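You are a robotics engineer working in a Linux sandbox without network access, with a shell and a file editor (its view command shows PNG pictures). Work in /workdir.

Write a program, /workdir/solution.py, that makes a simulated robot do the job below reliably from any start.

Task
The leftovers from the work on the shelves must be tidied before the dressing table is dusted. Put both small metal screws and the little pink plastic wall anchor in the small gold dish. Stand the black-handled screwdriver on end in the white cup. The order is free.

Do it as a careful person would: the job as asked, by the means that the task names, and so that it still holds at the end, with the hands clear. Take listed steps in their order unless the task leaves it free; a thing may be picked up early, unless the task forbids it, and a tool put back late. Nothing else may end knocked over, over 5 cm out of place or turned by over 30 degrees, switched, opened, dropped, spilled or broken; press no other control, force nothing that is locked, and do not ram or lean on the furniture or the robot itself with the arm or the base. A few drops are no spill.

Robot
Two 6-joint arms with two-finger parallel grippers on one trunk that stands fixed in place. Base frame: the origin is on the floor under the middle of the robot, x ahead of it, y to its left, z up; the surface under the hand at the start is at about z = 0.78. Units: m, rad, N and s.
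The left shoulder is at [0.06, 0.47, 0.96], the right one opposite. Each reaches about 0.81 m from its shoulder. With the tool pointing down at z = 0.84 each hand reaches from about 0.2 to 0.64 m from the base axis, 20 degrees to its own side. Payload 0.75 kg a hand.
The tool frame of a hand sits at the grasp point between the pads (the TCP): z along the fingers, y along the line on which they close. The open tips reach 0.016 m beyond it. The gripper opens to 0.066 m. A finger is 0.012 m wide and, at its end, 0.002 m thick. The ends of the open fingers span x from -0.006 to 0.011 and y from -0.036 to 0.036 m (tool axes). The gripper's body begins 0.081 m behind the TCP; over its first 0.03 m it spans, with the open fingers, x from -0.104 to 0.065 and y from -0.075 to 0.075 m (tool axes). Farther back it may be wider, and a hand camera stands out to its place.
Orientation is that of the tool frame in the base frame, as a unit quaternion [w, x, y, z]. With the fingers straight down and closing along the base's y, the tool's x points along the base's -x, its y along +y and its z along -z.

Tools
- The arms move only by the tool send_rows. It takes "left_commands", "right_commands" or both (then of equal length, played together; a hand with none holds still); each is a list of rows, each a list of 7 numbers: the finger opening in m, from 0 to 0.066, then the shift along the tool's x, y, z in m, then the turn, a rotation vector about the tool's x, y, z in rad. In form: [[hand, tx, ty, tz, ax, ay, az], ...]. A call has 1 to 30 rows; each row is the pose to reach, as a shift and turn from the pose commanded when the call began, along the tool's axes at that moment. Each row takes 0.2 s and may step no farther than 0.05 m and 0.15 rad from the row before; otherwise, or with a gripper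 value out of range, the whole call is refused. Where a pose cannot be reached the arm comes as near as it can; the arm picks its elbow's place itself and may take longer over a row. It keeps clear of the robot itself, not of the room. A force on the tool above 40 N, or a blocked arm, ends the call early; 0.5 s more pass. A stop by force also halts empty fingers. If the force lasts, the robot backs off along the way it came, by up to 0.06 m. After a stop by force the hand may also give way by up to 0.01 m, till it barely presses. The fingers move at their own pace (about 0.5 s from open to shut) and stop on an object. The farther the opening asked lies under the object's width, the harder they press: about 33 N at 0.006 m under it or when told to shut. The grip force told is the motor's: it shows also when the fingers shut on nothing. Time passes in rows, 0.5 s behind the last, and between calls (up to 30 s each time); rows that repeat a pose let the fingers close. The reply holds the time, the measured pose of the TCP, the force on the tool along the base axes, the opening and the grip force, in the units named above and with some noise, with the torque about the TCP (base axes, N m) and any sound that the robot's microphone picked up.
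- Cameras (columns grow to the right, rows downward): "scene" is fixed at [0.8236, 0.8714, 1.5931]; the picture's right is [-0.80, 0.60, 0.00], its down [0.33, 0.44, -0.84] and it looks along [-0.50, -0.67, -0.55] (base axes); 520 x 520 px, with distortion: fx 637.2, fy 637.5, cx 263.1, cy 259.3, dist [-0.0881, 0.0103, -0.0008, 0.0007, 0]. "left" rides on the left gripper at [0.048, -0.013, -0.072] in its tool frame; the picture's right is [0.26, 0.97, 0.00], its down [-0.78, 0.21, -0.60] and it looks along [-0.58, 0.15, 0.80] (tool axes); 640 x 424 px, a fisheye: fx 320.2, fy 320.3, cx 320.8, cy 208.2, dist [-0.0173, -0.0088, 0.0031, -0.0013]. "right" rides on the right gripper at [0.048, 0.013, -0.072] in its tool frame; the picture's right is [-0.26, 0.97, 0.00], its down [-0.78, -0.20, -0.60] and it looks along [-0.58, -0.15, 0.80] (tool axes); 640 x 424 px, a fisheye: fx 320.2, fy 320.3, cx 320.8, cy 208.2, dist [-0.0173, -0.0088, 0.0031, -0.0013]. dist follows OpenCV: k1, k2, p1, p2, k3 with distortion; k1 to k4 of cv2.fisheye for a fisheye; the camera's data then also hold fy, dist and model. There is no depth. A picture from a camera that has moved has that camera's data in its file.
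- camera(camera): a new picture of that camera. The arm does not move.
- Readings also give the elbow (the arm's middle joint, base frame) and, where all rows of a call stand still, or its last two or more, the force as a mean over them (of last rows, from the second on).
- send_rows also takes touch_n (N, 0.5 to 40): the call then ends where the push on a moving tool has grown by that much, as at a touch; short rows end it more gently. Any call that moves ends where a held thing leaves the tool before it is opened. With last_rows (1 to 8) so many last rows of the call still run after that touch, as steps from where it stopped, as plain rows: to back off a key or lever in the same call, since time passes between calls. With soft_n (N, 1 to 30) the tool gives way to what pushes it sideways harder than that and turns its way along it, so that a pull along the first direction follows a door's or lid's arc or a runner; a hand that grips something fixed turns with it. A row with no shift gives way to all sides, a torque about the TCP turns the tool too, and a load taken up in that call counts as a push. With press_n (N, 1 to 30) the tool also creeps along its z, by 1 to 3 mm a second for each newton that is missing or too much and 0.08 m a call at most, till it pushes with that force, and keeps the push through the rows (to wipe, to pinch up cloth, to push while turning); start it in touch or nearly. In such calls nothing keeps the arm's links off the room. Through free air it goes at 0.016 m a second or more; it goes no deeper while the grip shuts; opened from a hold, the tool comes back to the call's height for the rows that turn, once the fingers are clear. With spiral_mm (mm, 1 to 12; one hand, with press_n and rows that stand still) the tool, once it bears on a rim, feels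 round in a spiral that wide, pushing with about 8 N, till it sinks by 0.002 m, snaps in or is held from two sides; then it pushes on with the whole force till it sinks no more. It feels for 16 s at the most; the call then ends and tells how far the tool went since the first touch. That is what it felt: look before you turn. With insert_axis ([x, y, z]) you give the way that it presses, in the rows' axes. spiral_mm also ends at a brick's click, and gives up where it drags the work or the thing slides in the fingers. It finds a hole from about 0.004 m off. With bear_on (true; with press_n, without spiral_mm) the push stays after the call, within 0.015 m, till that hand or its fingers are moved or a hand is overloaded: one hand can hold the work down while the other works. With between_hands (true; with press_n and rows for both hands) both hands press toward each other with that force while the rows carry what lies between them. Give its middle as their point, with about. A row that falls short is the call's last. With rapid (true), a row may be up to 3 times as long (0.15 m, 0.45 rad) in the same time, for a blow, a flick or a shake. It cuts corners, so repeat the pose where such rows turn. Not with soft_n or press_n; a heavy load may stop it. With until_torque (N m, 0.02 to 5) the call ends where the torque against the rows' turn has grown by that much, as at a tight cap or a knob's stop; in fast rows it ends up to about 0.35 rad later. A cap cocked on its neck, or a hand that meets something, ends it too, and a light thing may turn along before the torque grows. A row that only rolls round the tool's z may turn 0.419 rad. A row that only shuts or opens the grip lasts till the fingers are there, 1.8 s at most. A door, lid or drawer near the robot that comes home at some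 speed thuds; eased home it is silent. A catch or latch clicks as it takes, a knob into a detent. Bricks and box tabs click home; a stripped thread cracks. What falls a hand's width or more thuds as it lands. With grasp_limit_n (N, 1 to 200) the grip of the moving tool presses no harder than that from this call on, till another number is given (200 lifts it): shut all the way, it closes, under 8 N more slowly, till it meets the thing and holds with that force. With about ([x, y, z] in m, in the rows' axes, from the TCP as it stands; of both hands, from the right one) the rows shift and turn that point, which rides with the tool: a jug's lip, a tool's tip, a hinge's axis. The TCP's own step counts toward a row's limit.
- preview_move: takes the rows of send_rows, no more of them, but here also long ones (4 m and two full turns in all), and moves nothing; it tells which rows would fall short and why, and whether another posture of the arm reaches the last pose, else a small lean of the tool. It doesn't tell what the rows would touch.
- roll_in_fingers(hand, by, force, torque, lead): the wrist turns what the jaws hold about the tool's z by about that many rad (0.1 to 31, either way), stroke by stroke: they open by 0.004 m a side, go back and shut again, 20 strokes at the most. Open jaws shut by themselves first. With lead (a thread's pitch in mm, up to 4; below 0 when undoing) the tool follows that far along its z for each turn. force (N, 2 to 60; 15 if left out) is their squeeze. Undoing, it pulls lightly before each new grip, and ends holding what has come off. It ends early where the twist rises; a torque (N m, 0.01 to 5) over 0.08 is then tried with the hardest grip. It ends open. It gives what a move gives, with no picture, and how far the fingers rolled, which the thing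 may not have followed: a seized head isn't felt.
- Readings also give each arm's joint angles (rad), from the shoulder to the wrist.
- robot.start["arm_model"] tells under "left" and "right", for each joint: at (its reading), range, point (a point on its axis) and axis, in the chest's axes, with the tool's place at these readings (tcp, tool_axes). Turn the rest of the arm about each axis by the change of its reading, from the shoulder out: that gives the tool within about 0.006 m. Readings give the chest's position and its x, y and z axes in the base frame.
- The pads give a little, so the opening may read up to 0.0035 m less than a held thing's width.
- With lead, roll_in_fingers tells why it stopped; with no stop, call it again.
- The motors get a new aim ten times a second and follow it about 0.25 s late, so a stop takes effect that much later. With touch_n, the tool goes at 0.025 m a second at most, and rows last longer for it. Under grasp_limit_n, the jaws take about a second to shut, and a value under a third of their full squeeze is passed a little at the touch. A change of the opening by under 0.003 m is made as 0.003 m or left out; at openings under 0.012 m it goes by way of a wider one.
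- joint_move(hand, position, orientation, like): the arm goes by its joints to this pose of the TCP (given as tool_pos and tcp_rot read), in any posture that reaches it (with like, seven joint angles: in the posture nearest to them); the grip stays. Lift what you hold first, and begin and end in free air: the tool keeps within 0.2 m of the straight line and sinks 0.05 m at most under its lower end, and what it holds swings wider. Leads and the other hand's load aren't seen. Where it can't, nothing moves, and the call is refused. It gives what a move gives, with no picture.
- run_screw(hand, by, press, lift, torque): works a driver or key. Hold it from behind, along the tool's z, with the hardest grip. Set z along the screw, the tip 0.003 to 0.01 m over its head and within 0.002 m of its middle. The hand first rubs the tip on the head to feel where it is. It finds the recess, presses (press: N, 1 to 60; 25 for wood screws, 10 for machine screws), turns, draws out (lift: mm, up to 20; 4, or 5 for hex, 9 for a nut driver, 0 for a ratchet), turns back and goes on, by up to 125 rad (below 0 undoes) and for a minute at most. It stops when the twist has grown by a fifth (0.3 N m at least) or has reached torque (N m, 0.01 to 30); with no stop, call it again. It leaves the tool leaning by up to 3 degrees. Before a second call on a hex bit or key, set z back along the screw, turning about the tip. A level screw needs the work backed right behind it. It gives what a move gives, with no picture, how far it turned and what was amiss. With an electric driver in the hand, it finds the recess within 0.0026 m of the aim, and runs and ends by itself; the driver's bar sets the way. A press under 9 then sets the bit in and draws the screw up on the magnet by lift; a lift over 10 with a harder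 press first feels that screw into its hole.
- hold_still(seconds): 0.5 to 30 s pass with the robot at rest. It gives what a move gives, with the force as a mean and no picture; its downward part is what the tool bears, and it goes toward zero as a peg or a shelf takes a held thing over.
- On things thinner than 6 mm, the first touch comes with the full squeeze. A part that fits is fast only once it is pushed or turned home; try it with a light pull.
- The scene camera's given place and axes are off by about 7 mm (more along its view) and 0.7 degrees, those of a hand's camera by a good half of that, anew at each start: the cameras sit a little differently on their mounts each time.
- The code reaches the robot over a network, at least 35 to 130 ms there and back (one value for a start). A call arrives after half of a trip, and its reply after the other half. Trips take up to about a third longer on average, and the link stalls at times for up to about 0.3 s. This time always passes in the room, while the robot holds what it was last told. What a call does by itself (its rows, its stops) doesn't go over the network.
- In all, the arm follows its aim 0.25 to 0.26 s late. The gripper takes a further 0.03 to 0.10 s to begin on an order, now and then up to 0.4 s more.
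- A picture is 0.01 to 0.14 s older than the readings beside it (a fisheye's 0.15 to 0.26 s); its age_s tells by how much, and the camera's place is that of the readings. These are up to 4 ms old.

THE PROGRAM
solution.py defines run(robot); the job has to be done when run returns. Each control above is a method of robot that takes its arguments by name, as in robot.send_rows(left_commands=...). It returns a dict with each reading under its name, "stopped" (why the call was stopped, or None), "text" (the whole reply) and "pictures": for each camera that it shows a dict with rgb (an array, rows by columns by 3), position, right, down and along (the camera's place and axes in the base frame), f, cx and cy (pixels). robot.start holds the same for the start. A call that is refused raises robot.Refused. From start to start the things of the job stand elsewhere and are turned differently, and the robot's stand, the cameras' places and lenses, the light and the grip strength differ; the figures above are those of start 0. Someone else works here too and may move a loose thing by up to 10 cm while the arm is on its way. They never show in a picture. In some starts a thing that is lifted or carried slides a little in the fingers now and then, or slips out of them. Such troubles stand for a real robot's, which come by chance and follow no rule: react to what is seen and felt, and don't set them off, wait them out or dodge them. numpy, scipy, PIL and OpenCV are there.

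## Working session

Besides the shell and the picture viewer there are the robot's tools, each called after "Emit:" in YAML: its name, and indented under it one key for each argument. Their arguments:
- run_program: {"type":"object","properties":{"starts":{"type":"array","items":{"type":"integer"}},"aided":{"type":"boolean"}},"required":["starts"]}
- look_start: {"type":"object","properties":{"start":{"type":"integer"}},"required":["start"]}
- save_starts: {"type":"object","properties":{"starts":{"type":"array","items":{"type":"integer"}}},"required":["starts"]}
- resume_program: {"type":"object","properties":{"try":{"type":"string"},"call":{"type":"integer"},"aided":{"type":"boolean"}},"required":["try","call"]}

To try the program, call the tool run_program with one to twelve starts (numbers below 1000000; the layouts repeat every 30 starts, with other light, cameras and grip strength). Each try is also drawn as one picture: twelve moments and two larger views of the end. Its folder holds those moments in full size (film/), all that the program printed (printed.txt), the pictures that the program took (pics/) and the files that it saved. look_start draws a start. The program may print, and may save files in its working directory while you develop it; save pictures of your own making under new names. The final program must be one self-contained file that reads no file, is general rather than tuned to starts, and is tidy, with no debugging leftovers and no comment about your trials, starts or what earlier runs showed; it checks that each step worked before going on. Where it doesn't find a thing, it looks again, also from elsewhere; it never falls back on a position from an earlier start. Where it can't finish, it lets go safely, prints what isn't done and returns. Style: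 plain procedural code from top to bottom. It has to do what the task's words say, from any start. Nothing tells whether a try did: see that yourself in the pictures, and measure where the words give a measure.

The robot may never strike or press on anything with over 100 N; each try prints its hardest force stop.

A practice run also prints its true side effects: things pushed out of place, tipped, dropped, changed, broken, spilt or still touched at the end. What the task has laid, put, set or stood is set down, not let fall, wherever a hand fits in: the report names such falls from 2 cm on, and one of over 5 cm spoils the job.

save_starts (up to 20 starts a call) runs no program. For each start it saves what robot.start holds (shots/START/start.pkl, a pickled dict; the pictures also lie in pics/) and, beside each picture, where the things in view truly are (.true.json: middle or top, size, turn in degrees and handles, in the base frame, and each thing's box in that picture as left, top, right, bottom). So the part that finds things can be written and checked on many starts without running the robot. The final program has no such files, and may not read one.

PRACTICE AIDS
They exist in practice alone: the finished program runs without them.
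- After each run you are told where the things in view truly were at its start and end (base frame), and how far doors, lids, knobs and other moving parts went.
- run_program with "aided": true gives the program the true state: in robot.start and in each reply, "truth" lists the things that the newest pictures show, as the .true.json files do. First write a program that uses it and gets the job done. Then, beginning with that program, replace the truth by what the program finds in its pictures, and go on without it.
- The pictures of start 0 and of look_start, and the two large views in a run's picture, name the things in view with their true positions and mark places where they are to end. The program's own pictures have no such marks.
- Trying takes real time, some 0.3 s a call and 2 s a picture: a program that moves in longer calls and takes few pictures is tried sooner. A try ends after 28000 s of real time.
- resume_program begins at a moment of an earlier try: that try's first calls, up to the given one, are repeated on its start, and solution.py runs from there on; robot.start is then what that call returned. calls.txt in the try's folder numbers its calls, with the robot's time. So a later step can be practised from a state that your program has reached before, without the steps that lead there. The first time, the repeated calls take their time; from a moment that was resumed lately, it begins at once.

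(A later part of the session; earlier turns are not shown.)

Emit:
run_program:
  starts: [60,61,62,63,64,65]

```text
start 60: the program ran to its end; ended at 410 s after 297 calls; force stops 0; side effects: none; picture: runs/009_start60/film.png
truly, at the start (base frame, m): wood screw middle [0.289, 0.293, 0.784], turned 154.0 degrees; gilt dish middle [0.382, 0.289, 0.792], turned -149.0 degrees; wood screw middle [0.432, 0.055, 0.784], turned -138.0 degrees; wall anchor middle [0.33, 0.002, 0.783], turned -33.0 degrees; screwdriver middle [0.278, 0.06, 0.79], turned -179.0 degrees; brush cup middle [0.329, -0.09, 0.833], turned 143.0 degrees; polish cap middle [0.53, 0.02, 0.821], turned 90.0 degrees; nail polish middle [0.53, 0.02, 0.805], turned 90.0 degrees; lipstick cap middle [0.54, 0.18, 0.83], turned 90.0 degrees; makeup brush middle [0.59, -0.07, 0.796], turned -180.0 degrees; lipstick middle [0.54, 0.18, 0.814], turned 90.0 degrees; lipstick cap middle [0.59, 0.1, 0.83], turned 90.0 degrees; makeup brush middle [0.59, -0.13, 0.796], turned 176.0 degrees; polish cap middle [0.62, 0.0, 0.821], turned 110.0 degrees; lipstick middle [0.59, 0.1, 0.814], turned 90.0 degrees; middle table drawer middle [0.419, -0.001, 0.671], slid to 0.0 (shut 0.0, open 0.33)
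truly, at the end (base frame, m): wood screw middle [0.377, 0.297, 0.788], turned -152.0 degrees; gilt dish middle [0.382, 0.289, 0.792], turned -149.0 degrees; wood screw middle [0.388, 0.282, 0.788], turned -133.0 degrees; wall anchor middle [0.381, 0.288, 0.787], turned 44.0 degrees; screwdriver middle [0.32, -0.083, 0.862], turned -26.0 degrees; brush cup middle [0.329, -0.09, 0.833], turned 143.0 degrees; polish cap middle [0.53, 0.02, 0.821], turned 90.0 degrees; makeup brush middle [0.59, -0.13, 0.796], turned 176.0 degrees; makeup brush middle [0.59, -0.07, 0.796], turned -180.0 degrees; nail polish middle [0.53, 0.02, 0.805], turned 90.0 degrees; polish cap middle [0.62, 0.0, 0.821], turned 110.0 degrees; nail polish middle [0.62, 0.0, 0.805], turned 110.0 degrees; lipstick cap middle [0.59, 0.1, 0.83], turned 90.0 degrees; lipstick middle [0.59, 0.1, 0.814], turned 90.0 degrees; lipstick cap middle [0.54, 0.18, 0.83], turned 90.0 degrees; lipstick middle [0.54, 0.18, 0.814], turned 90.0 degrees
truly, parts that move: middle table drawer slides from 0 (shut) to 330 (open) mm: 0 at the start, 0 to 0 on the way, 0 at the end; soap pump slides from 0 (shut) to 13 (open) mm: -0 at the start, -0 to -0 on the way, -0 at the end; powder compact lid turns from 0 (shut) to 115 (open) degrees: -0 at the start, -0 to -0 on the way, -0 at the end
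Not done: 1 x driver not seen in the cup.

start 61: the program ran to its end; ended at 476 s after 351 calls; force stops 0; side effects: none; picture: runs/009_start61/film.png
truly, at the start (base frame, m): wood screw middle [0.325, 0.031, 0.784], turned -31.0 degrees; gilt dish middle [0.342, 0.324, 0.792], turned -106.0 degrees; wood screw middle [0.522, 0.084, 0.784], turned -64.0 degrees; wall anchor middle [0.418, 0.06, 0.783], turned 94.0 degrees; screwdriver middle [0.39, -0.054, 0.79], turned 150.0 degrees; brush cup middle [0.431, -0.176, 0.833], turned 63.0 degrees; polish cap middle [0.58, -0.03, 0.821], turned 90.0 degrees; nail polish middle [0.58, -0.03, 0.805], turned 90.0 degrees; lipstick cap middle [0.59, 0.13, 0.83], turned 90.0 degrees; makeup brush middle [0.64, -0.12, 0.796], turned -180.0 degrees; makeup brush middle [0.64, -0.18, 0.796], turned 176.0 degrees; middle table drawer middle [0.469, -0.051, 0.671], slid to 0.0 (shut 0.0, open 0.33)
truly, at the end (base frame, m): wood screw middle [0.337, 0.332, 0.788], turned 23.0 degrees; gilt dish middle [0.342, 0.324, 0.792], turned -106.0 degrees; wood screw middle [0.349, 0.315, 0.788], turned -134.0 degrees; wall anchor middle [0.343, 0.323, 0.787], turned 38.0 degrees; screwdriver middle [0.438, -0.184, 0.861], turned 126.0 degrees; brush cup middle [0.431, -0.175, 0.833], turned 62.0 degrees; polish cap middle [0.58, -0.03, 0.821], turned 90.0 degrees; makeup brush middle [0.64, -0.18, 0.796], turned 176.0 degrees; makeup brush middle [0.64, -0.12, 0.796], turned -180.0 degrees; nail polish middle [0.58, -0.03, 0.805], turned 90.0 degrees; middle table drawer middle [0.469, -0.051, 0.671], slid to 0.0 (shut 0.0, open 0.33); polish cap middle [0.67, -0.05, 0.821], turned 110.0 degrees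; nail polish middle [0.67, -0.05, 0.805], turned 110.0 degrees; lipstick cap middle [0.64, 0.05, 0.83], turned 90.0 degrees; lipstick middle [0.64, 0.05, 0.814], turned 90.0 degrees; lipstick cap middle [0.59, 0.13, 0.83], turned 90.0 degrees
truly, parts that move: middle table drawer slides from 0 (shut) to 330 (open) mm: 0 at the start, 0 to 0 on the way, 0 at the end; left table drawer slides from 0 (shut) to 330 (open) mm: 0 at the start, 0 to 0 on the way, 0 at the end
Not done: 1 x driver not seen in the cup.

start 62: the program ran to its end; ended at 273 s after 195 calls; force stops 0; side effects: none; picture: runs/009_start62/film.png
truly, at the start (base frame, m): wood screw middle [0.274, 0.059, 0.784], turned -98.0 degrees; gilt dish middle [0.311, 0.261, 0.792], turned 31.0 degrees; wood screw middle [0.486, 0.212, 0.784], turned 23.0 degrees; wall anchor middle [0.413, 0.168, 0.783], turned -138.0 degrees; screwdriver middle [0.409, -0.12, 0.79], turned -56.0 degrees; brush cup middle [0.283, -0.161, 0.833], turned -69.0 degrees; polish cap middle [0.53, 0.02, 0.821], turned 90.0 degrees; lipstick cap middle [0.54, 0.18, 0.83], turned 90.0 degrees; nail polish middle [0.53, 0.02, 0.805], turned 90.0 degrees; lipstick middle [0.54, 0.18, 0.814], turned 90.0 degrees; makeup brush middle [0.59, -0.07, 0.796], turned -180.0 degrees; lipstick cap middle [0.59, 0.1, 0.83], turned 90.0 degrees; makeup brush middle [0.59, -0.13, 0.796], turned 176.0 degrees; polish cap middle [0.62, 0.0, 0.821], turned 110.0 degrees; lipstick middle [0.59, 0.1, 0.814], turned 90.0 degrees; middle table drawer middle [0.419, -0.001, 0.671], slid to 0.0 (shut 0.0, open 0.33)
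truly, at the end (base frame, m): wood screw middle [0.32, 0.252, 0.788], turned -131.0 degrees; gilt dish middle [0.311, 0.261, 0.792], turned 31.0 degrees; wood screw middle [0.301, 0.268, 0.788], turned 60.0 degrees; wall anchor middle [0.311, 0.261, 0.787], turned -121.0 degrees; screwdriver middle [0.274, -0.156, 0.861], turned -27.0 degrees; brush cup middle [0.283, -0.161, 0.833], turned -69.0 degrees
truly, parts that move: middle table drawer slides from 0 (shut) to 330 (open) mm: 0 at the start, 0 to 0 on the way, 0 at the end; soap pump slides from 0 (shut) to 13 (open) mm: -0 at the start, -0 to -0 on the way, -0 at the end; powder compact lid turns from 0 (shut) to 115 (open) degrees: -0 at the start, -0 to -0 on the way, -0 at the end

start 63: the program ran to its end; ended at 335 s after 257 calls; force stops 3, the hardest at 40 N; side effects: none; picture: runs/009_start63/film.png
truly, at the start (base frame, m): wood screw middle [0.351, 0.067, 0.784], turned 34.0 degrees; gilt dish middle [0.429, 0.263, 0.792], turned -21.0 degrees; wood screw middle [0.515, 0.026, 0.784], turned 95.0 degrees; wall anchor middle [0.339, 0.0, 0.783], turned -37.0 degrees; screwdriver middle [0.448, 0.039, 0.79], turned 90.0 degrees; brush cup middle [0.418, -0.127, 0.833], turned -165.0 degrees; lipstick cap middle [0.59, 0.13, 0.83], turned 90.0 degrees; lipstick middle [0.59, 0.13, 0.814], turned 90.0 degrees; polish cap middle [0.58, -0.03, 0.821], turned 90.0 degrees; lipstick cap middle [0.64, 0.05, 0.83], turned 90.0 degrees; nail polish middle [0.58, -0.03, 0.805], turned 90.0 degrees; lipstick middle [0.64, 0.05, 0.814], turned 90.0 degrees; lipstick cap middle [0.7, 0.16, 0.83], turned 90.0 degrees
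truly, at the end (base frame, m): wood screw middle [0.436, 0.257, 0.788], turned 46.0 degrees; gilt dish middle [0.429, 0.263, 0.792], turned -21.0 degrees; wood screw middle [0.431, 0.264, 0.788], turned 47.0 degrees; wall anchor middle [0.421, 0.274, 0.787], turned 37.0 degrees; screwdriver middle [0.424, -0.135, 0.861], turned 124.0 degrees; brush cup middle [0.418, -0.127, 0.833], turned -165.0 degrees
truly, parts that move: middle table drawer slides from 0 (shut) to 330 (open) mm: 0 at the start, 0 to 0 on the way, 0 at the end; left table drawer slides from 0 (shut) to 330 (open) mm: 0 at the start, 0 to 0 on the way, 0 at the end; soap pump slides from 0 (shut) to 13 (open) mm: -0 at the start, -0 to -0 on the way, -0 at the end

start 64: the program ran to its end; ended at 359 s after 257 calls; force stops 0; side effects: none; picture: runs/009_start64/film.png
truly, at the start (base frame, m): wood screw middle [0.292, 0.061, 0.784], turned 76.0 degrees; gilt dish middle [0.433, 0.255, 0.792], turned -7.0 degrees; wood screw middle [0.426, -0.024, 0.784], turned -121.0 degrees; wall anchor middle [0.359, 0.007, 0.783], turned 44.0 degrees; screwdriver middle [0.413, -0.152, 0.79], turned -80.0 degrees; brush cup middle [0.314, -0.243, 0.833], turned 154.0 degrees; polish cap middle [0.53, -0.03, 0.821], turned 90.0 degrees; lipstick cap middle [0.54, 0.13, 0.83], turned 90.0 degrees; lipstick middle [0.54, 0.13, 0.814], turned 90.0 degrees; nail polish middle [0.53, -0.03, 0.805], turned 90.0 degrees; makeup brush middle [0.59, -0.12, 0.796], turned -180.0 degrees; lipstick cap middle [0.59, 0.05, 0.83], turned 90.0 degrees; makeup brush middle [0.59, -0.18, 0.796], turned 176.0 degrees; lipstick middle [0.59, 0.05, 0.814], turned 90.0 degrees; polish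 cap middle [0.62, -0.05, 0.821], turned 110.0 degrees; middle table drawer middle [0.419, -0.051, 0.671], slid to 0.0 (shut 0.0, open 0.33)
truly, at the end (base frame, m): wood screw middle [0.422, 0.251, 0.788], turned 121.0 degrees; gilt dish middle [0.432, 0.255, 0.792], turned -7.0 degrees; wood screw middle [0.435, 0.256, 0.786], turned 117.0 degrees; wall anchor middle [0.443, 0.258, 0.787], turned 107.0 degrees; screwdriver middle [0.31, -0.234, 0.861], turned -63.0 degrees; brush cup middle [0.314, -0.243, 0.833], turned 154.0 degrees
truly, parts that move: middle table drawer slides from 0 (shut) to 330 (open) mm: 0 at the start, 0 to 0 on the way, 0 at the end; glass cleaner trigger turns from 0 (shut) to 20 (open) degrees: -0 at the start, -0 to -0 on the way, -0 at the end; soap pump slides from 0 (shut) to 13 (open) mm: -0 at the start, -0 to -0 on the way, -0 at the end

start 65: the program ran to its end; ended at 293 s after 225 calls; force stops 0; side effects: none; picture: runs/009_start65/film.png
truly, at the start (base frame, m): wood screw middle [0.452, 0.101, 0.784], turned -143.0 degrees; gilt dish middle [0.428, 0.227, 0.792], turned -41.0 degrees; wood screw middle [0.526, 0.165, 0.784], turned 169.0 degrees; wall anchor middle [0.328, -0.096, 0.783], turned -111.0 degrees; screwdriver middle [0.269, 0.087, 0.79], turned 116.0 degrees; brush cup middle [0.422, -0.268, 0.833], turned 83.0 degrees; lipstick cap middle [0.54, 0.13, 0.83], turned 90.0 degrees; lipstick middle [0.54, 0.13, 0.814], turned 90.0 degrees; polish cap middle [0.53, -0.03, 0.821], turned 90.0 degrees; lipstick cap middle [0.59, 0.05, 0.83], turned 90.0 degrees; lipstick cap middle [0.65, 0.16, 0.83], turned 90.0 degrees; lipstick middle [0.59, 0.05, 0.814], turned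 90.0 degrees; nail polish middle [0.53, -0.03, 0.805], turned 90.0 degrees; lipstick middle [0.65, 0.16, 0.814], turned 90.0 degrees; microfiber cloth middle [0.625, 0.34, 0.791], its own corners [[0.693, 0.231, 0.783], [0.713, 0.464, 0.784], [0.533, 0.451, 0.783], [0.554, 0.213, 0.785]], 69% lying open; makeup brush middle [0.59, -0.12, 0.796], turned -180.0 degrees
truly, at the end (base frame, m): wood screw middle [0.436, 0.219, 0.788], turned -132.0 degrees; gilt dish middle [0.428, 0.227, 0.792], turned -41.0 degrees; wood screw middle [0.421, 0.236, 0.788], turned -145.0 degrees; wall anchor middle [0.432, 0.23, 0.787], turned -137.0 degrees; screwdriver middle [0.422, -0.278, 0.861], turned 88.0 degrees; brush cup middle [0.422, -0.268, 0.833], turned 83.0 degrees
truly, parts that move: middle table drawer slides from 0 (shut) to 330 (open) mm: 0 at the start, 0 to 0 on the way, 0 at the end; left table drawer slides from 0 (shut) to 330 (open) mm: 0 at the start, 0 to 0 on the way, 0 at the end; soap pump slides from 0 (shut) to 13 (open) mm: -0 at the start, -0 to -0 on the way, -0 at the end; powder compact lid turns from 0 (shut) to 115 (open) degrees: -0 at the start, -0 to -0 on the way, -0 at the end
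```

```bash
cd /workdir; python dev/brief.py 009
```

```text
009_start60 50 stock d9 c5 d5 s9 s4 a9 | g[0. 0. 0.] 0.0 | 
  50 ==== screw left | g[0. 0. 0.] 0.0 | dz0.8 | w0.0025 | 82 dish areas 90 2 2813 | g[ 0. -8. 0.] 0.0 | 
  82 ==== screw left | g[ 0. -8. 0.] 0.0 | 97 at grasp [ 1.3 -0.9 -0. ] | w0.0025 | 115 dish areas 210 6 2813 | g[-10. 16. 0.] 0.0 | 
  115 ==== anchor left | g[-10. 16. 0.] 0.0 | dz0.6 | w0.0059 | 149 dish areas 212 137 2813 | g[0. 0. 5.] -0.012 | 
  149 ==== driver right | g[0. 0. 5.] -0.012 | dz-1.6 | w0.0224 | 181 not seen cup [] | 195 in cup [-1. 1.2 -2.6] | 197 route right 0.32 -0.012 [-0.0351  0.023 ] | 197 route right 0.32 -0.012 [-0.0351  0.117 ] | 219 settled left 1 5.5053 | 222 route right 0.32 -0.012 [-0.0343  0.116 ] | 222 route right 0.32 -0.012 [-0.0343  0.0642] | 222 route right 0.32 -0.012 [-0.0343  0.033 ] | 222 route right 0.32 -0.012 [-0.0343  0.0083] | 222 route right 0.32 -0.012 [-0.0343  0.0552] | 222 route right 0.32 -0.012 [-0.0343  0.0692] | 222 route right 0.32 -0.012 [-0.0343  0.13  ] | 222 route right 0.32 -0.012 [-0.0343  0.0133] | 222 stock d9 c5 d2 | 222 route right 0.32 -0.012 [-0.035  0.117] | 223 settled left 1 6.401 | 226 settled left 1 6.3337 | 244 settled left 1 7.148 | 247 route right 0.32 -0.012 [-0.035  0.116] | 247 route right 0.32 -0.012 [-0.035   0.0621] | 247 route right 0.32 -0.012 [-0.035   0.0325] | 247 route right 0.32 -0.012 [-0.035   0.0221] | 247 route right 0.32 -0.012 [-0.035   0.0589] | 247 route right 0.32 -0.012 [-0.035  0.064] | 247 route right 0.32 -0.012 [-0.035   0.1237] | 247 route right 0.32 -0.012 [-0.035   0.0099] | 247 stock d9 c5 | 247 route right 0.32 -0.012 [-0.035  0.023] | 247 route right 0.32 -0.012 [-0.035  0.117] | 251 settled left 1 5.7912 | 269 settled left 1 6.2551 | 272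 route right 0.32 -0.012 [-0.0347  0.121 ] | 272 route right 0.32 -0.012 [-0.0347  0.0736] | 272 route right 0.32 -0.012 [-0.0347  0.0321] | 272 route right 0.32 -0.012 [-0.0347  0.0225] | 272 route right 0.32 -0.012 [-0.0347  0.0563] | 272 route right 0.32 -0.012 [-0.0347  0.0699] | 272 route right 0.32 -0.012 [-0.0347  0.1319] | 272 route right 0.32 -0.012 [-0.0347  0.0104] | 272 stock d9 c5 d2 | 272 route right 0.32 -0.012 [-0.0347  0.117 ] | 291 settled left 1 5.4496 | 294 settled left 1 6.3359 | 297 route right 0.32 -0.012 [-0.0347  0.116 ] | 297 route right 0.32 -0.012 [-0.0347  0.0645] | 297 route right 0.32 -0.012 [-0.0347  0.033 ] | 297 route right 0.32 -0.012 [-0.0347  0.0083] | 297 route right 0.32 -0.012 [-0.0347  0.0549] | 297 route right 0.32 -0.012 [-0.0347  0.0692] | 297 route right 0.32 -0.012 [-0.0347  0.1294] | 297 route right 0.32 -0.012 [-0.0347  0.0133] | 297 stock d9 c5 d2 | 297 route right 0.32 -0.012 [-0.0347  0.117 ] Not done: 1 x driver not seen in the cup.
009_start61 50 stock d5 c4 d6 s11 s9 a7 | g[0. 8. 0.] 0.0 | 
  50 ==== screw left | g[0. 8. 0.] 0.0 | dz-0.5 | w0.0025 | 90 dish areas 107 1 2813 | g[180. 0. 0.] 0.0 | 
  90 ==== screw left | g[180. 0. 0.] 0.0 | 107 at grasp [ 1.  -0.5  1. ] | w0.0025 | 125 dish areas 170 4 2813 | g[0. 0. 0.] 0.0 | 
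  125 ==== anchor left | g[0. 0. 0.] 0.0 | dz0.1 | w0.0 | g[0. 0. 0.] 0.0 | 
  153 ==== anchor left | g[0. 0. 0.] 0.0 | 158 not seen anchor [] | 162 not seen anchor [] | 165 not seen anchor [] | 168 MOVED anchor True [-53.1, 41.6] | g[180. 0. 0.] 0.0 | dz0.1 | w0.006 | 200 dish areas 162 135 2813 | g[ 0. -20. -5.] -0.004 | 
  200 ==== driver right | g[ 0. -20. -5.] -0.004 | 227 at grasp [-0.6  1.5  0. ] | w0.0228 | 233 not seen cup [] | 246 in cup [ 0.1 -0.2 1. ] | 249 route right 0.32 -0.012 [-0.0216  0.0216] | 249 route right 0.32 -0.012 [-0.0216  0.1616] | 250 settled left 1 8.8734 | 272 settled left 1 6.0299 | 275 route right 0.32 -0.012 [-0.0183  0.116 ] | 275 route right 0.32 -0.012 [-0.0183  0.1117] | 275 route right 0.32 -0.012 [-0.0183  0.0921] | 275 route right 0.32 -0.012 [-0.0183  0.0116] | 275 route right 0.32 -0.012 [-0.0183  0.0183] | 275 route right 0.32 -0.012 [-0.0183  0.0147] | 275 route right 0.32 -0.012 [-0.0183  0.0674] | 275 route right 0.32 -0.012 [-0.0183  0.0628] | 275 stock d5 c4 d2 | 275 route right 0.32 -0.012 [-0.0183  0.1616] | 294 settled left 1 5.3381 | 297 settled left 1 6.5106 | 300 route right 0.32 -0.012 [-0.0144  0.116 ] | 300 route right 0.32 -0.012 [-0.0144  0.1127] | 300 route right 0.32 -0.012 [-0.0144  0.0752] | 300 route right 0.32 -0.012 [-0.0144  0.0176] | 300 route right 0.32 -0.012 [-0.0144  0.0082] | 300 route right 0.32 -0.012 [-0.0144  0.0455] | 300 route right 0.32 -0.012 [-0.0144  0.0906] | 300 route right 0.32 -0.012 [-0.0144  0.0619] | 300 stock d5 c4 | 300 route right 0.32 -0.012 [-0.0144  0.0216] | 300 route right 0.32 -0.012 [-0.0144  0.1616] | 301 settled left 1 6.0171 | 319 settled left 1 5.8135 | 322 settled left 1 6.8992 | 325 route right 0.32 -0.012 [-0.0131  0.121 ] | 325 route right 0.32 -0.012 [-0.0131  0.1126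] | 325 route right 0.32 -0.012 [-0.0131  0.0773] | 325 route right 0.32 -0.012 [-0.0131  0.011 ] | 325 route right 0.32 -0.012 [-0.0131  0.0095] | 325 route right 0.32 -0.012 [-0.0131  0.0281] | 325 route right 0.32 -0.012 [-0.0131  0.0829] | 325 route right 0.32 -0.012 [-0.0131  0.0829] | 325 stock d5 c4 | 325 route right 0.32 -0.012 [-0.0131  0.0216] | 325 route right 0.32 -0.012 [-0.0131  0.1616] | 326 settled left 1 6.2446 | 348 settled left 1 6.0805 | 351 route right 0.32 -0.012 [-0.0131  0.116 ] | 351 route right 0.32 -0.012 [-0.0131  0.1117] | 351 route right 0.32 -0.012 [-0.0131  0.0921] | 351 route right 0.32 -0.012 [-0.0131  0.0116] | 351 route right 0.32 -0.012 [-0.0131  0.0183] | 351 route right 0.32 -0.012 [-0.0131  0.0147] | 351 route right 0.32 -0.012 [-0.0131  0.0674] | 351 route right 0.32 -0.012 [-0.0131  0.0628] | 351 stock d5 c4 | 351 route right 0.32 -0.012 [-0.0125  0.0216] | 351 route right 0.32 -0.012 [-0.0125  0.1616] Not done: 1 x driver not seen in the cup.
009_start62 50 stock d6 c5 d3 s9 s9 a4 | g[10. 0. 0.] 0.0 | 
  50 ==== screw left | g[0. 8. 0.] 0.0 | dz2.5 | w0.0026 | 81 dish areas 119 4 2813 | g[180. -16. 0.] 0.0 | 
  81 ==== screw left | g[180. -16. 0.] 0.0 | dz0.2 | w0.0026 | 119 dish areas 207 9 2813 | g[180. 0. 0.] 0.0 | 
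  119 ==== anchor left | g[180. 0. 0.] 0.0 | dz0.2 | w0.0058 | 150 dish areas 210 144 2813 | g[ 0. 30. 0.] -0.012 | 
  150 ==== driver right | g[ 0. 30. 0.] -0.012 | dz0.8 | w0.0228 | 175 not seen cup [] | 186 in cup [-0.5 0.1 -4.3] | 194 cup area 574 
009_start63 50 stock d7 c6 d7 s11 s7 a6 | g[180. -16. 0.] 0.0 | 
  50 ==== screw left | g[180. -16. 0.] 0.0 | 53 STOPPED send_rows stopped in row 2 (left hand): the force on the tool passed its limit at 40 N (the readings are from after the stop); the commanded pose is now the me | g[180. -16. 0.] 0.0 | 
  53 ==== screw left | g[180. -16. 0.] 0.0 | 74 settled left 6 5.6979 | g[0. 0. 0.] 0.0 | 
  75 ==== screw left | g[0. 0. 0.] 0.0 | dz0.4 | w0.0025 | 115 dish areas 50 0 2813 | g[0. 8. 0.] 0.0 | 
  115 ==== anchor left | g[0. 8. 0.] 0.0 | dz0.4 | w0.0059 | 153 settled left 1 5.7516 | 155 dish areas 82 140 2813 | g[0. 0. 9.] -0.004 | 
  155 ==== driver right | g[0. 0. 9.] -0.004 | dz1.3 | w0.0225 | 183 MOVED screw False [-36.3, -205.2] | 198 in cup [ 0.2 0.3 -3.5] | 206 MOVED screw False [35.3, 203.6] | 206 cup area 545 | g[180. -16. 0.] 0.0 | 
  206 ==== screw left | 207 settled right 1 5.0398 | g[180. -16. 0.] 0.0 | 209 STOPPED send_rows stopped in row 2 (left hand): the force on the tool passed its limit at 40 N (the readings are from after the stop); the commanded pose is now the m | g[180. -16. 0.] 0.0 | 
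  209 ==== screw left | g[180. -16. 0.] 0.0 | 212 STOPPED send_rows stopped in row 2 (left hand): the force on the tool passed its limit at 40 N (the readings are from after the stop); the commanded pose is now the m | g[180. -16. 0.] 0.0 | 
  212 ==== screw left | g[180. -16. 0.] 0.0 | 236 at grasp [ 0.1  0.1 -0. ] | w0.0025 | 254 settled left 1 5.2412 | 256 dish areas 207 144 2813 
009_start64 50 stock d8 c4 d2 s9 s9 a7 | g[180. 0. 0.] 0.0 | 
  50 ==== screw left | g[180. 0. 0.] 0.0 | dz1.2 | w0.0024 | 83 dish areas 104 3 2813 | g[190. 16. 0.] 0.0 | 
  83 ==== screw left | g[190. 16. 0.] 0.0 | dz0.2 | w0.0 | g[190. 16. 0.] 0.0 | 
  100 ==== screw left | g[190. 16. 0.] 0.0 | 105 not seen screw [('anchor', array([0.361, 0.006, 0.783]))] | 109 not seen screw [('driver', array([ 0.407, -0.109, 0.792])), ('anchor', array([0.361, 0.006, 0.783]))] | 112 MOVED screw True [47.8, -33.5] | g[ 30. -24. 5.] 0.0 | 117 not seen screw [] | dz-0.6 | w0.0 | g[0. 0. 0.] 0.0 | 
  135 ==== anchor left | g[0. 0. 0.] 0.0 | dz-0.1 | w0.0058 | 169 dish areas 58 152 2813 | g[ 0. 25. 0.] -0.012 | 
  169 ==== driver right | g[ 0. 25. 0.] -0.012 | dz1.3 | w0.0228 | 197 not seen cup [] | 208 in cup [ 0.2 -0. -3.9] | 213 settled right 0 11.6404 | 215 cup area 657 | g[ 30. -24. 5.] 0.0 | 
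  215 ==== screw left | g[ 30. -24. 5.] 0.0 | 223 not seen screw [] | 227 MOVED screw True [17.8, 13.7] | g[190. 32. 0.] 0.005 | dz2.8 | w0.0024 | 256 dish areas 169 146 2813 
009_start65 50 stock d7 c6 d8 s7 s7 a7 | g[0. 0. 0.] 0.0 | 
  50 ==== screw left | g[0. 0. 0.] 0.0 | dz0.4 | w0.0025 | 86 dish areas 124 0 2812 | g[-10. 24. 0.] -0.005 | 
  86 ==== screw left | g[-10. 24. 0.] -0.005 | dz0.6 | w0.0025 | 120 dish areas 226 1 2813 | g[ 0. -16. 0.] 0.0 | 
  120 ==== anchor left | g[ 0. -16. 0.] 0.0 | dz-0.9 | w0.0057 | 172 dish areas 237 172 2813 | g[ 0. 30. 0.] -0.012 | 
  172 ==== driver right | g[ 0. 30. 0.] -0.012 | 179 not seen driver [] | 181 settled right 1 5.2619 | g[ 0. 30. 0.] -0.012 | 188 not seen driver [] | dz2.8 | w0.0227 | 203 not seen cup [] | 217 in cup [ 0.4 -1.8 -2.5] | 222 settled right 0 19.9664 | 224 cup area 552 
```

```bash
cd /workdir && wc -l src/*.py dev/*.py && cat src/10_head.py src/20_motion.py
```

```text
   193 src/10_head.py
   110 src/20_motion.py
   196 src/30_camera.py
   272 src/40_find.py
    98 src/50_map.py
   232 src/60_plan.py
   354 src/70_job.py
    95 dev/ba.py
    21 dev/ba2.py
    41 dev/base.py
    29 dev/brief.py
    24 dev/cover.py
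    27 dev/e1.py
    16 dev/e2.py
    25 dev/e3.py
    16 dev/e4.py
    26 dev/fit1.py
    43 dev/geo.py
    27 dev/gripview.py
    28 dev/layout.py
    38 dev/lib.py
    14 dev/mont.py
    14 dev/objs.py
    28 dev/off1.py
    13 dev/off2.py
    16 dev/off3.py
    72 dev/off4.py
    16 dev/off5.py
    23 dev/off6.py
     6 dev/off7.py
    18 dev/pnp0.py
    32 dev/rec.py
    17 dev/rect.py
    12 dev/summ.py
    38 dev/tipfit.py
    28 dev/tips.py
    17 dev/tips2.py
  2275 total
"""Put two screws and a wall anchor in the gold dish and stand the screwdriver in the cup.

The hands look over the table, and the program calibrates wrists and cameras from those
pictures. Each thing is then picked with a grasp that keeps clear of its neighbours, and set
down by touch. All lengths are in metres and all angles in radians.
"""
import itertools

import cv2
import numpy as np
from scipy import ndimage
from scipy.optimize import least_squares
from scipy.spatial.transform import Rotation

HANDS = ("left", "right")
TABLE = 0.78
UP = np.array([0.0, 0.0, 1.0])

# The robot.
JOINTS = [0, 1, 3, 4, 5, 6]
PLAY = np.array([0.002, 0.017, 0.0065, 0.002, 0.0025, 0.002])  # how far each joint trails
OPEN = 0.066
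TIP = np.array([0.0025, 0.0, 0.016])  # middle of the fingers' ends, in the tool frame
NO_LOAD = np.zeros((0, 3))
STAND_FRONT, STAND_TOP = 0.18, 0.915

# Poses of the left hand as x, y, z and yaw, pitch, roll in degrees; the right hand mirrors them.
REST = (0.25, 0.42, 1.08, 0, 0, 0)
SURVEY = ((0.24, 0.30, 1.04, 0, -5, 0), (0.22, 0.06, 1.04, 10, -5, 0),
          (0.32, 0.04, 1.02, -10, 0, 12), (0.43, 0.07, 1.00, 0, 15, 12),
          (0.50, 0.12, 1.00, -90, 12, -15), (0.53, 0.23, 1.00, -125, -5, -15),
          (0.38, 0.33, 1.02, -55, 0, -15), (0.33, 0.06, 1.00, 55, -5, 15))

# The things.
COUNT = {"dish": 1, "cup": 1, "driver": 1, "screw": 2, "anchor": 1}
GOAL = {"screw": "dish", "anchor": "dish", "driver": "cup"}
PART_LENGTH = {"screw": 0.037, "anchor": 0.026}
PART_AXIS = 0.003
DISH_RADIUS, DISH_HEIGHT, DISH_FLOOR_RADIUS, DISH_FLOOR = 0.040, 0.024, 0.023, 0.003
CUP_RADIUS, CUP_BORE, CUP_HEIGHT, CUP_FLOOR = 0.042, 0.0375, 0.105, 0.006
HANDLE_LENGTH, HANDLE_RADIUS = 0.092, 0.0115
DRIVER_AHEAD = 0.132  # from the middle of the handle to the tip
CLOTH_HEIGHT = 0.022

# The part of the table that is searched and mapped: x from, x to, y from, y to.
AREA = (0.14, 0.72, -0.56, 0.52)
EDGE_STRIP = 0.27  # up to this x, what is not table in a picture is taken for its front edge
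PIXEL = 0.001
CELL = 0.004
MARGIN = 0.02  # room kept while travelling
HOVER = 0.06  # how far short of a grasp the hand takes its last look


# ---------------------------------------------------------------- geometry

def turn(vector):
    """Rotation matrix (or matrices) of a rotation vector."""
    return Rotation.from_rotvec(vector).as_matrix()


def turn_vector(matrix):
    return Rotation.from_matrix(matrix).as_rotvec()


def unit(vector):
    return vector / np.linalg.norm(vector, axis=-1, keepdims=True)


def heading(yaw):
    return np.stack([np.cos(yaw), np.sin(yaw), 0.0 * yaw], axis=-1)


def at_height(place, height):
    return np.array([place[0], place[1], TABLE + height])


def tool_axes(yaw, pitch=0.0, roll=0.0):
    """Fingers down with the tool's -x along yaw; pitch swings the fingers toward that side."""
    angles = np.stack(np.broadcast_arrays(yaw, np.pi - pitch, roll), axis=-1)
    return Rotation.from_euler("ZYX", angles).as_matrix()


def combinations(*choices):
    """One array for each list of choices, which together hold every combination."""
    return np.array(list(itertools.product(*choices)), float).T


# ---------------------------------------------------------------- the arms

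def new_arm(start, hand):
    model = start["arm_model"][hand]
    chest = np.array(start["chest position"])
    axes = np.array(start["chest axes"]).T
    return {
        "at": np.array(model["at"])[JOINTS],
        "range": np.array(model["range"])[JOINTS],
        "points": np.array(model["point"])[JOINTS] @ axes.T + chest,
        "axes": unit(np.array(model["axis"])[JOINTS] @ axes.T),
        "tcp": axes @ model["tcp"] + chest,
        "tool": Rotation.from_matrix(axes @ np.array(model["tool_axes"]).T).as_matrix(),
        "offsets": np.zeros(6),
        "shift": np.zeros(3),
        "trail": np.zeros(6),
        "opening": OPEN,
        "load": NO_LOAD,
    }


def chain(arm, angles):
    """Tool places, tool axes, joint axes and joint places for rows of joint angles."""
    angles = np.atleast_2d(angles)
    rotation = np.tile(np.eye(3), (len(angles), 1, 1))
    shift = np.zeros((len(angles), 3))
    axes, points = [], []
    for joint, (axis, point) in enumerate(zip(arm["axes"], arm["points"])):
        axes.append(rotation @ axis)
        points.append(rotation @ point + shift)
        rotation = rotation @ turn(np.outer(angles[:, joint] - arm["at"][joint], axis))
        shift = points[-1] - rotation @ point
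    return (rotation @ arm["tcp"] + shift, rotation @ arm["tool"],
            np.stack(axes, axis=1), np.stack(points, axis=1))


def tool_poses(arm, readings):
    """Where the tool really is at these joint readings, by the calibration."""
    places, axes, _, _ = chain(arm, readings + arm["offsets"])
    return places + arm["shift"], axes


def solve(arm, places, axes, near=None):
    """Joint readings for tool poses, and whether each is reached with room to spare."""
    places = np.atleast_2d(places) - arm["shift"]
    axes = np.reshape(axes, (-1, 3, 3))
    if near is None:
        angles = np.tile([arm["at"][0], 0.2, 1.4, 0.0, 1.2, 0.0], (len(places), 1))
        was, goal = arm["tcp"] - arm["points"][0], places - 0.2 * axes[:, :, 2] - arm["points"][0]
        swing = np.arctan2(goal[:, 1], goal[:, 0]) - np.arctan2(was[1], was[0])
        angles[:, 0] += swing * arm["axes"][0, 2]
        _, tool, joint_axes, _ = chain(arm, angles)
        twist = turn_vector(axes @ tool.transpose(0, 2, 1))
        angles[:, 5] += np.sum(twist * joint_axes[:, 5], axis=1)
    else:
        angles = np.broadcast_to(near + arm["offsets"], (len(places), 6)).copy()
    for _ in range(25):
        tcp, tool, joint_axes, points = chain(arm, angles)
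        error = np.hstack([places - tcp, 0.2 * turn_vector(axes @ tool.transpose(0, 2, 1))])
        if np.abs(error).max() < 1e-5:
            break
        jacobian = np.concatenate([np.cross(joint_axes, tcp[:, None] - points),
                                   0.2 * joint_axes], axis=2)
        step = np.linalg.solve(jacobian @ jacobian.transpose(0, 2, 1) + 1e-4 * np.eye(6),
                               jacobian @ error[:, :, None])[:, :, 0]
        angles += step / np.maximum(1.0, np.abs(step).max(axis=1, keepdims=True) / 0.4)
        angles[:, 2] = np.maximum(angles[:, 2], 0.3)
    if near is None:
        flipped = angles[:, 4] < 0
        angles[flipped, 3:] = angles[flipped, 3:] * [1, -1, 1] + [np.pi, 0, np.pi]
        angles[:, 3:] = (angles[:, 3:] + np.pi) % (2 * np.pi) - np.pi
    angles -= arm["offsets"]
    inside = (angles > arm["range"][:, 0] + 0.1) & (angles < arm["range"][:, 1] - 0.1)
    bent = (angles[:, 2] > 0.45) & (angles[:, 4] > 0.3) & (np.abs(angles[:, 3]) < 2.0)
    return angles, (np.abs(error).max(axis=1) < 5e-4) & inside.all(axis=1) & bent


def finger_sections(opening, side):
    """Corners of a finger's cross-sections, from its end to its root, in the tool frame."""
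    sections = []
    for back in np.arange(0.0, 0.1, 0.008):
        half = min(0.005 + 0.36 * back, 0.027)
        inner = opening / 2 + 0.1 * min(back, 0.06)
        outer = opening / 2 + min(0.002 + 0.45 * back, 0.027)
        sections.append([TIP + [x, side * y, -back] for x in (-half, half) for y in (inner, outer)])
    return np.array(sections)


def box_points(low, high, step):
    spans = [np.linspace(a, b, int(np.ceil((b - a) / step)) + 1) for a, b in zip(low, high)]
    return combinations(*spans).T


def finger_points(opening):
    sections = np.vstack([finger_sections(opening, side) for side in (-1, 1)])
    faces = [(1 - part) * sections[:, 1] + part * sections[:, 3] for part in (0.25, 0.5, 0.75)]
    return np.vstack([sections.reshape(-1, 3), *faces])


def body_points():
    """Points that outline the fingers' rail, the camera, the bracket opposite and the wrist."""
    return np.vstack([box_points([-0.03, -0.077, -0.081], [0.03, 0.077, -0.081], 0.016),
                      box_points([-0.03, -0.077, -0.105], [0.03, 0.077, -0.105], 0.031),
                      box_points([0.04, -0.025, -0.1], [0.067, 0.025, -0.07], 0.03),
                      box_points([-0.106, -0.025, -0.14], [-0.05, 0.025, -0.083], 0.029),
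                      box_points([-0.04, -0.04, -0.2], [0.04, 0.04, -0.13], 0.04)])

# ---------------------------------------------------------------- moving

def joints(world, hand):
    return np.array(world["readings"][hand + "_joint angles"])[JOINTS]


def pose(world, hand):
    places, axes = tool_poses(world["arms"][hand], joints(world, hand))
    return places[0], axes[0]


def send(world, hand, rows):
    """Returns whether the rows ran to their end."""
    robot = world["robot"]
    try:
        world["readings"] = robot.send_rows(**{hand + "_commands": np.array(rows).tolist()})
    except robot.Refused as refusal:
        print("A move was refused:", refusal)
        return False
    return world["readings"]["stopped"] is None


def set_opening(world, hand, opening):
    world["arms"][hand]["opening"] = opening
    send(world, hand, [[opening, 0, 0, 0, 0, 0, 0]] * 3)


def shift_command(world, hand, lead, way, pace):
    """Change the commanded joint angles by lead at once, then by way at pace metres a row."""
    arm = world["arms"][hand]
    start = joints(world, hand) + arm["trail"]
    places, axes, _, _ = chain(arm, start + np.outer(np.linspace(0, 1, 11), way))
    length = np.linalg.norm(np.diff(places, axis=0), axis=1).max()
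    angle = np.linalg.norm(turn_vector(axes[:-1].transpose(0, 2, 1) @ axes[1:]), axis=1).max()
    count = int(np.ceil(10 * max(length / pace, angle / 0.12, 0.01)))
    path = np.vstack([start, start + lead + np.outer(np.linspace(0, 1, count + 1), way)])
    places, axes, _, _ = chain(arm, path)
    for first in range(0, len(path) - 1, 24):
        rows = slice(first + 1, first + 25)
        shifts = (places[rows] - places[first]) @ axes[first]
        turns = turn_vector(axes[first].T @ axes[rows])
        if not send(world, hand, np.c_[np.full(len(shifts), arm["opening"]), shifts, turns]):
            return False
    return True


def drive(world, hand, goal, pace=0.035):
    """One move to the goal readings. Each joint is led by the play that friction gives it."""
    arm = world["arms"][hand]
    before = joints(world, hand)
    way = np.where(np.abs(goal - before) > 0.0012, goal - before, 0.0)
    trail = np.where(way == 0, arm["trail"], np.sign(way) * PLAY)
    finished = shift_command(world, hand, trail - arm["trail"], way, pace)
    moved = joints(world, hand) - before
    arm["trail"] = np.where(np.abs(moved) > 0.0025, np.sign(moved) * PLAY,
                            np.clip(trail + way - moved, -PLAY, PLAY))
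    return finished


def settle(world, hand, goal, tolerance, pace=0.035):
    """Move to the goal readings and correct until the tool is within the tolerance."""
    place, axes = (value[0] for value in tool_poses(world["arms"][hand], goal))
    for attempt in range(7):
        now_place, now_axes = pose(world, hand)
        miss = max(np.linalg.norm(now_place - place),
                   0.08 * np.linalg.norm(turn_vector(now_axes.T @ axes)))
        if miss < tolerance or attempt == 6:
            note("settled", hand, attempt, miss * 1000)
            return miss < tolerance + 0.004
        if not drive(world, hand, goal, pace):
            return False


def go_straight(world, hand, place, axes, tolerance=0.0015, pace=0.012):
    """A short move to a nearby tool pose."""
    goal, reached = solve(world["arms"][hand], place, axes, joints(world, hand))
    found = tool_poses(world["arms"][hand], goal)[0][0]
    if not reached[0] and np.linalg.norm(found - place) > 0.002:
        return False
    return settle(world, hand, goal[0], tolerance, pace)


def lower_to_touch(world, hand, place, axes, lowest, yielding=False):
    """Creep down over the place until the tool bears on something, or to the height lowest.

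    Returns whether it touched, and takes back the push that built up. A touch is a push beyond
    the joints' friction while the tool sinks no more; a yielding load is felt by the push alone.
    """
    arm = world["arms"][hand]
    step = 0.0017
    heights, forces, friction = [pose(world, hand)[0][2]], [0.0], [5.0]
    while heights[-1] > lowest + 0.0007 and len(heights) < 50:
        goal = solve(arm, [place[0], place[1], heights[-1] - step], axes, joints(world, hand))[0][0]
        finished = drive(world, hand, goal)
        heights.append(pose(world, hand)[0][2])
        forces.append(world["readings"][hand + "_force"][2])
        push = np.array(forces[-2:]) - np.median(friction)
        stalled = heights[max(len(heights) - 3, 0)] - heights[-1] < 0.0009
        if not finished or (push.min() > 3.0 and push[-1] > 5.0 and (stalled or yielding)):
            note("touch", np.round(np.diff(heights) * 1000, 1).tolist(), forces)
            now = joints(world, hand)
            here, here_axes = pose(world, hand)
            eased = solve(arm, here + UP * np.clip(push[-1] / 2500, 0, 0.006), here_axes, now)[0][0]
            shift_command(world, hand, 0.0, eased - now, 0.01)
            return True
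        if heights[-2] - heights[-1] > 0.001:
            friction.append(forces[-1])
    note("no touch", np.round(np.diff(heights) * 1000, 1).tolist(), forces)
    return False
```

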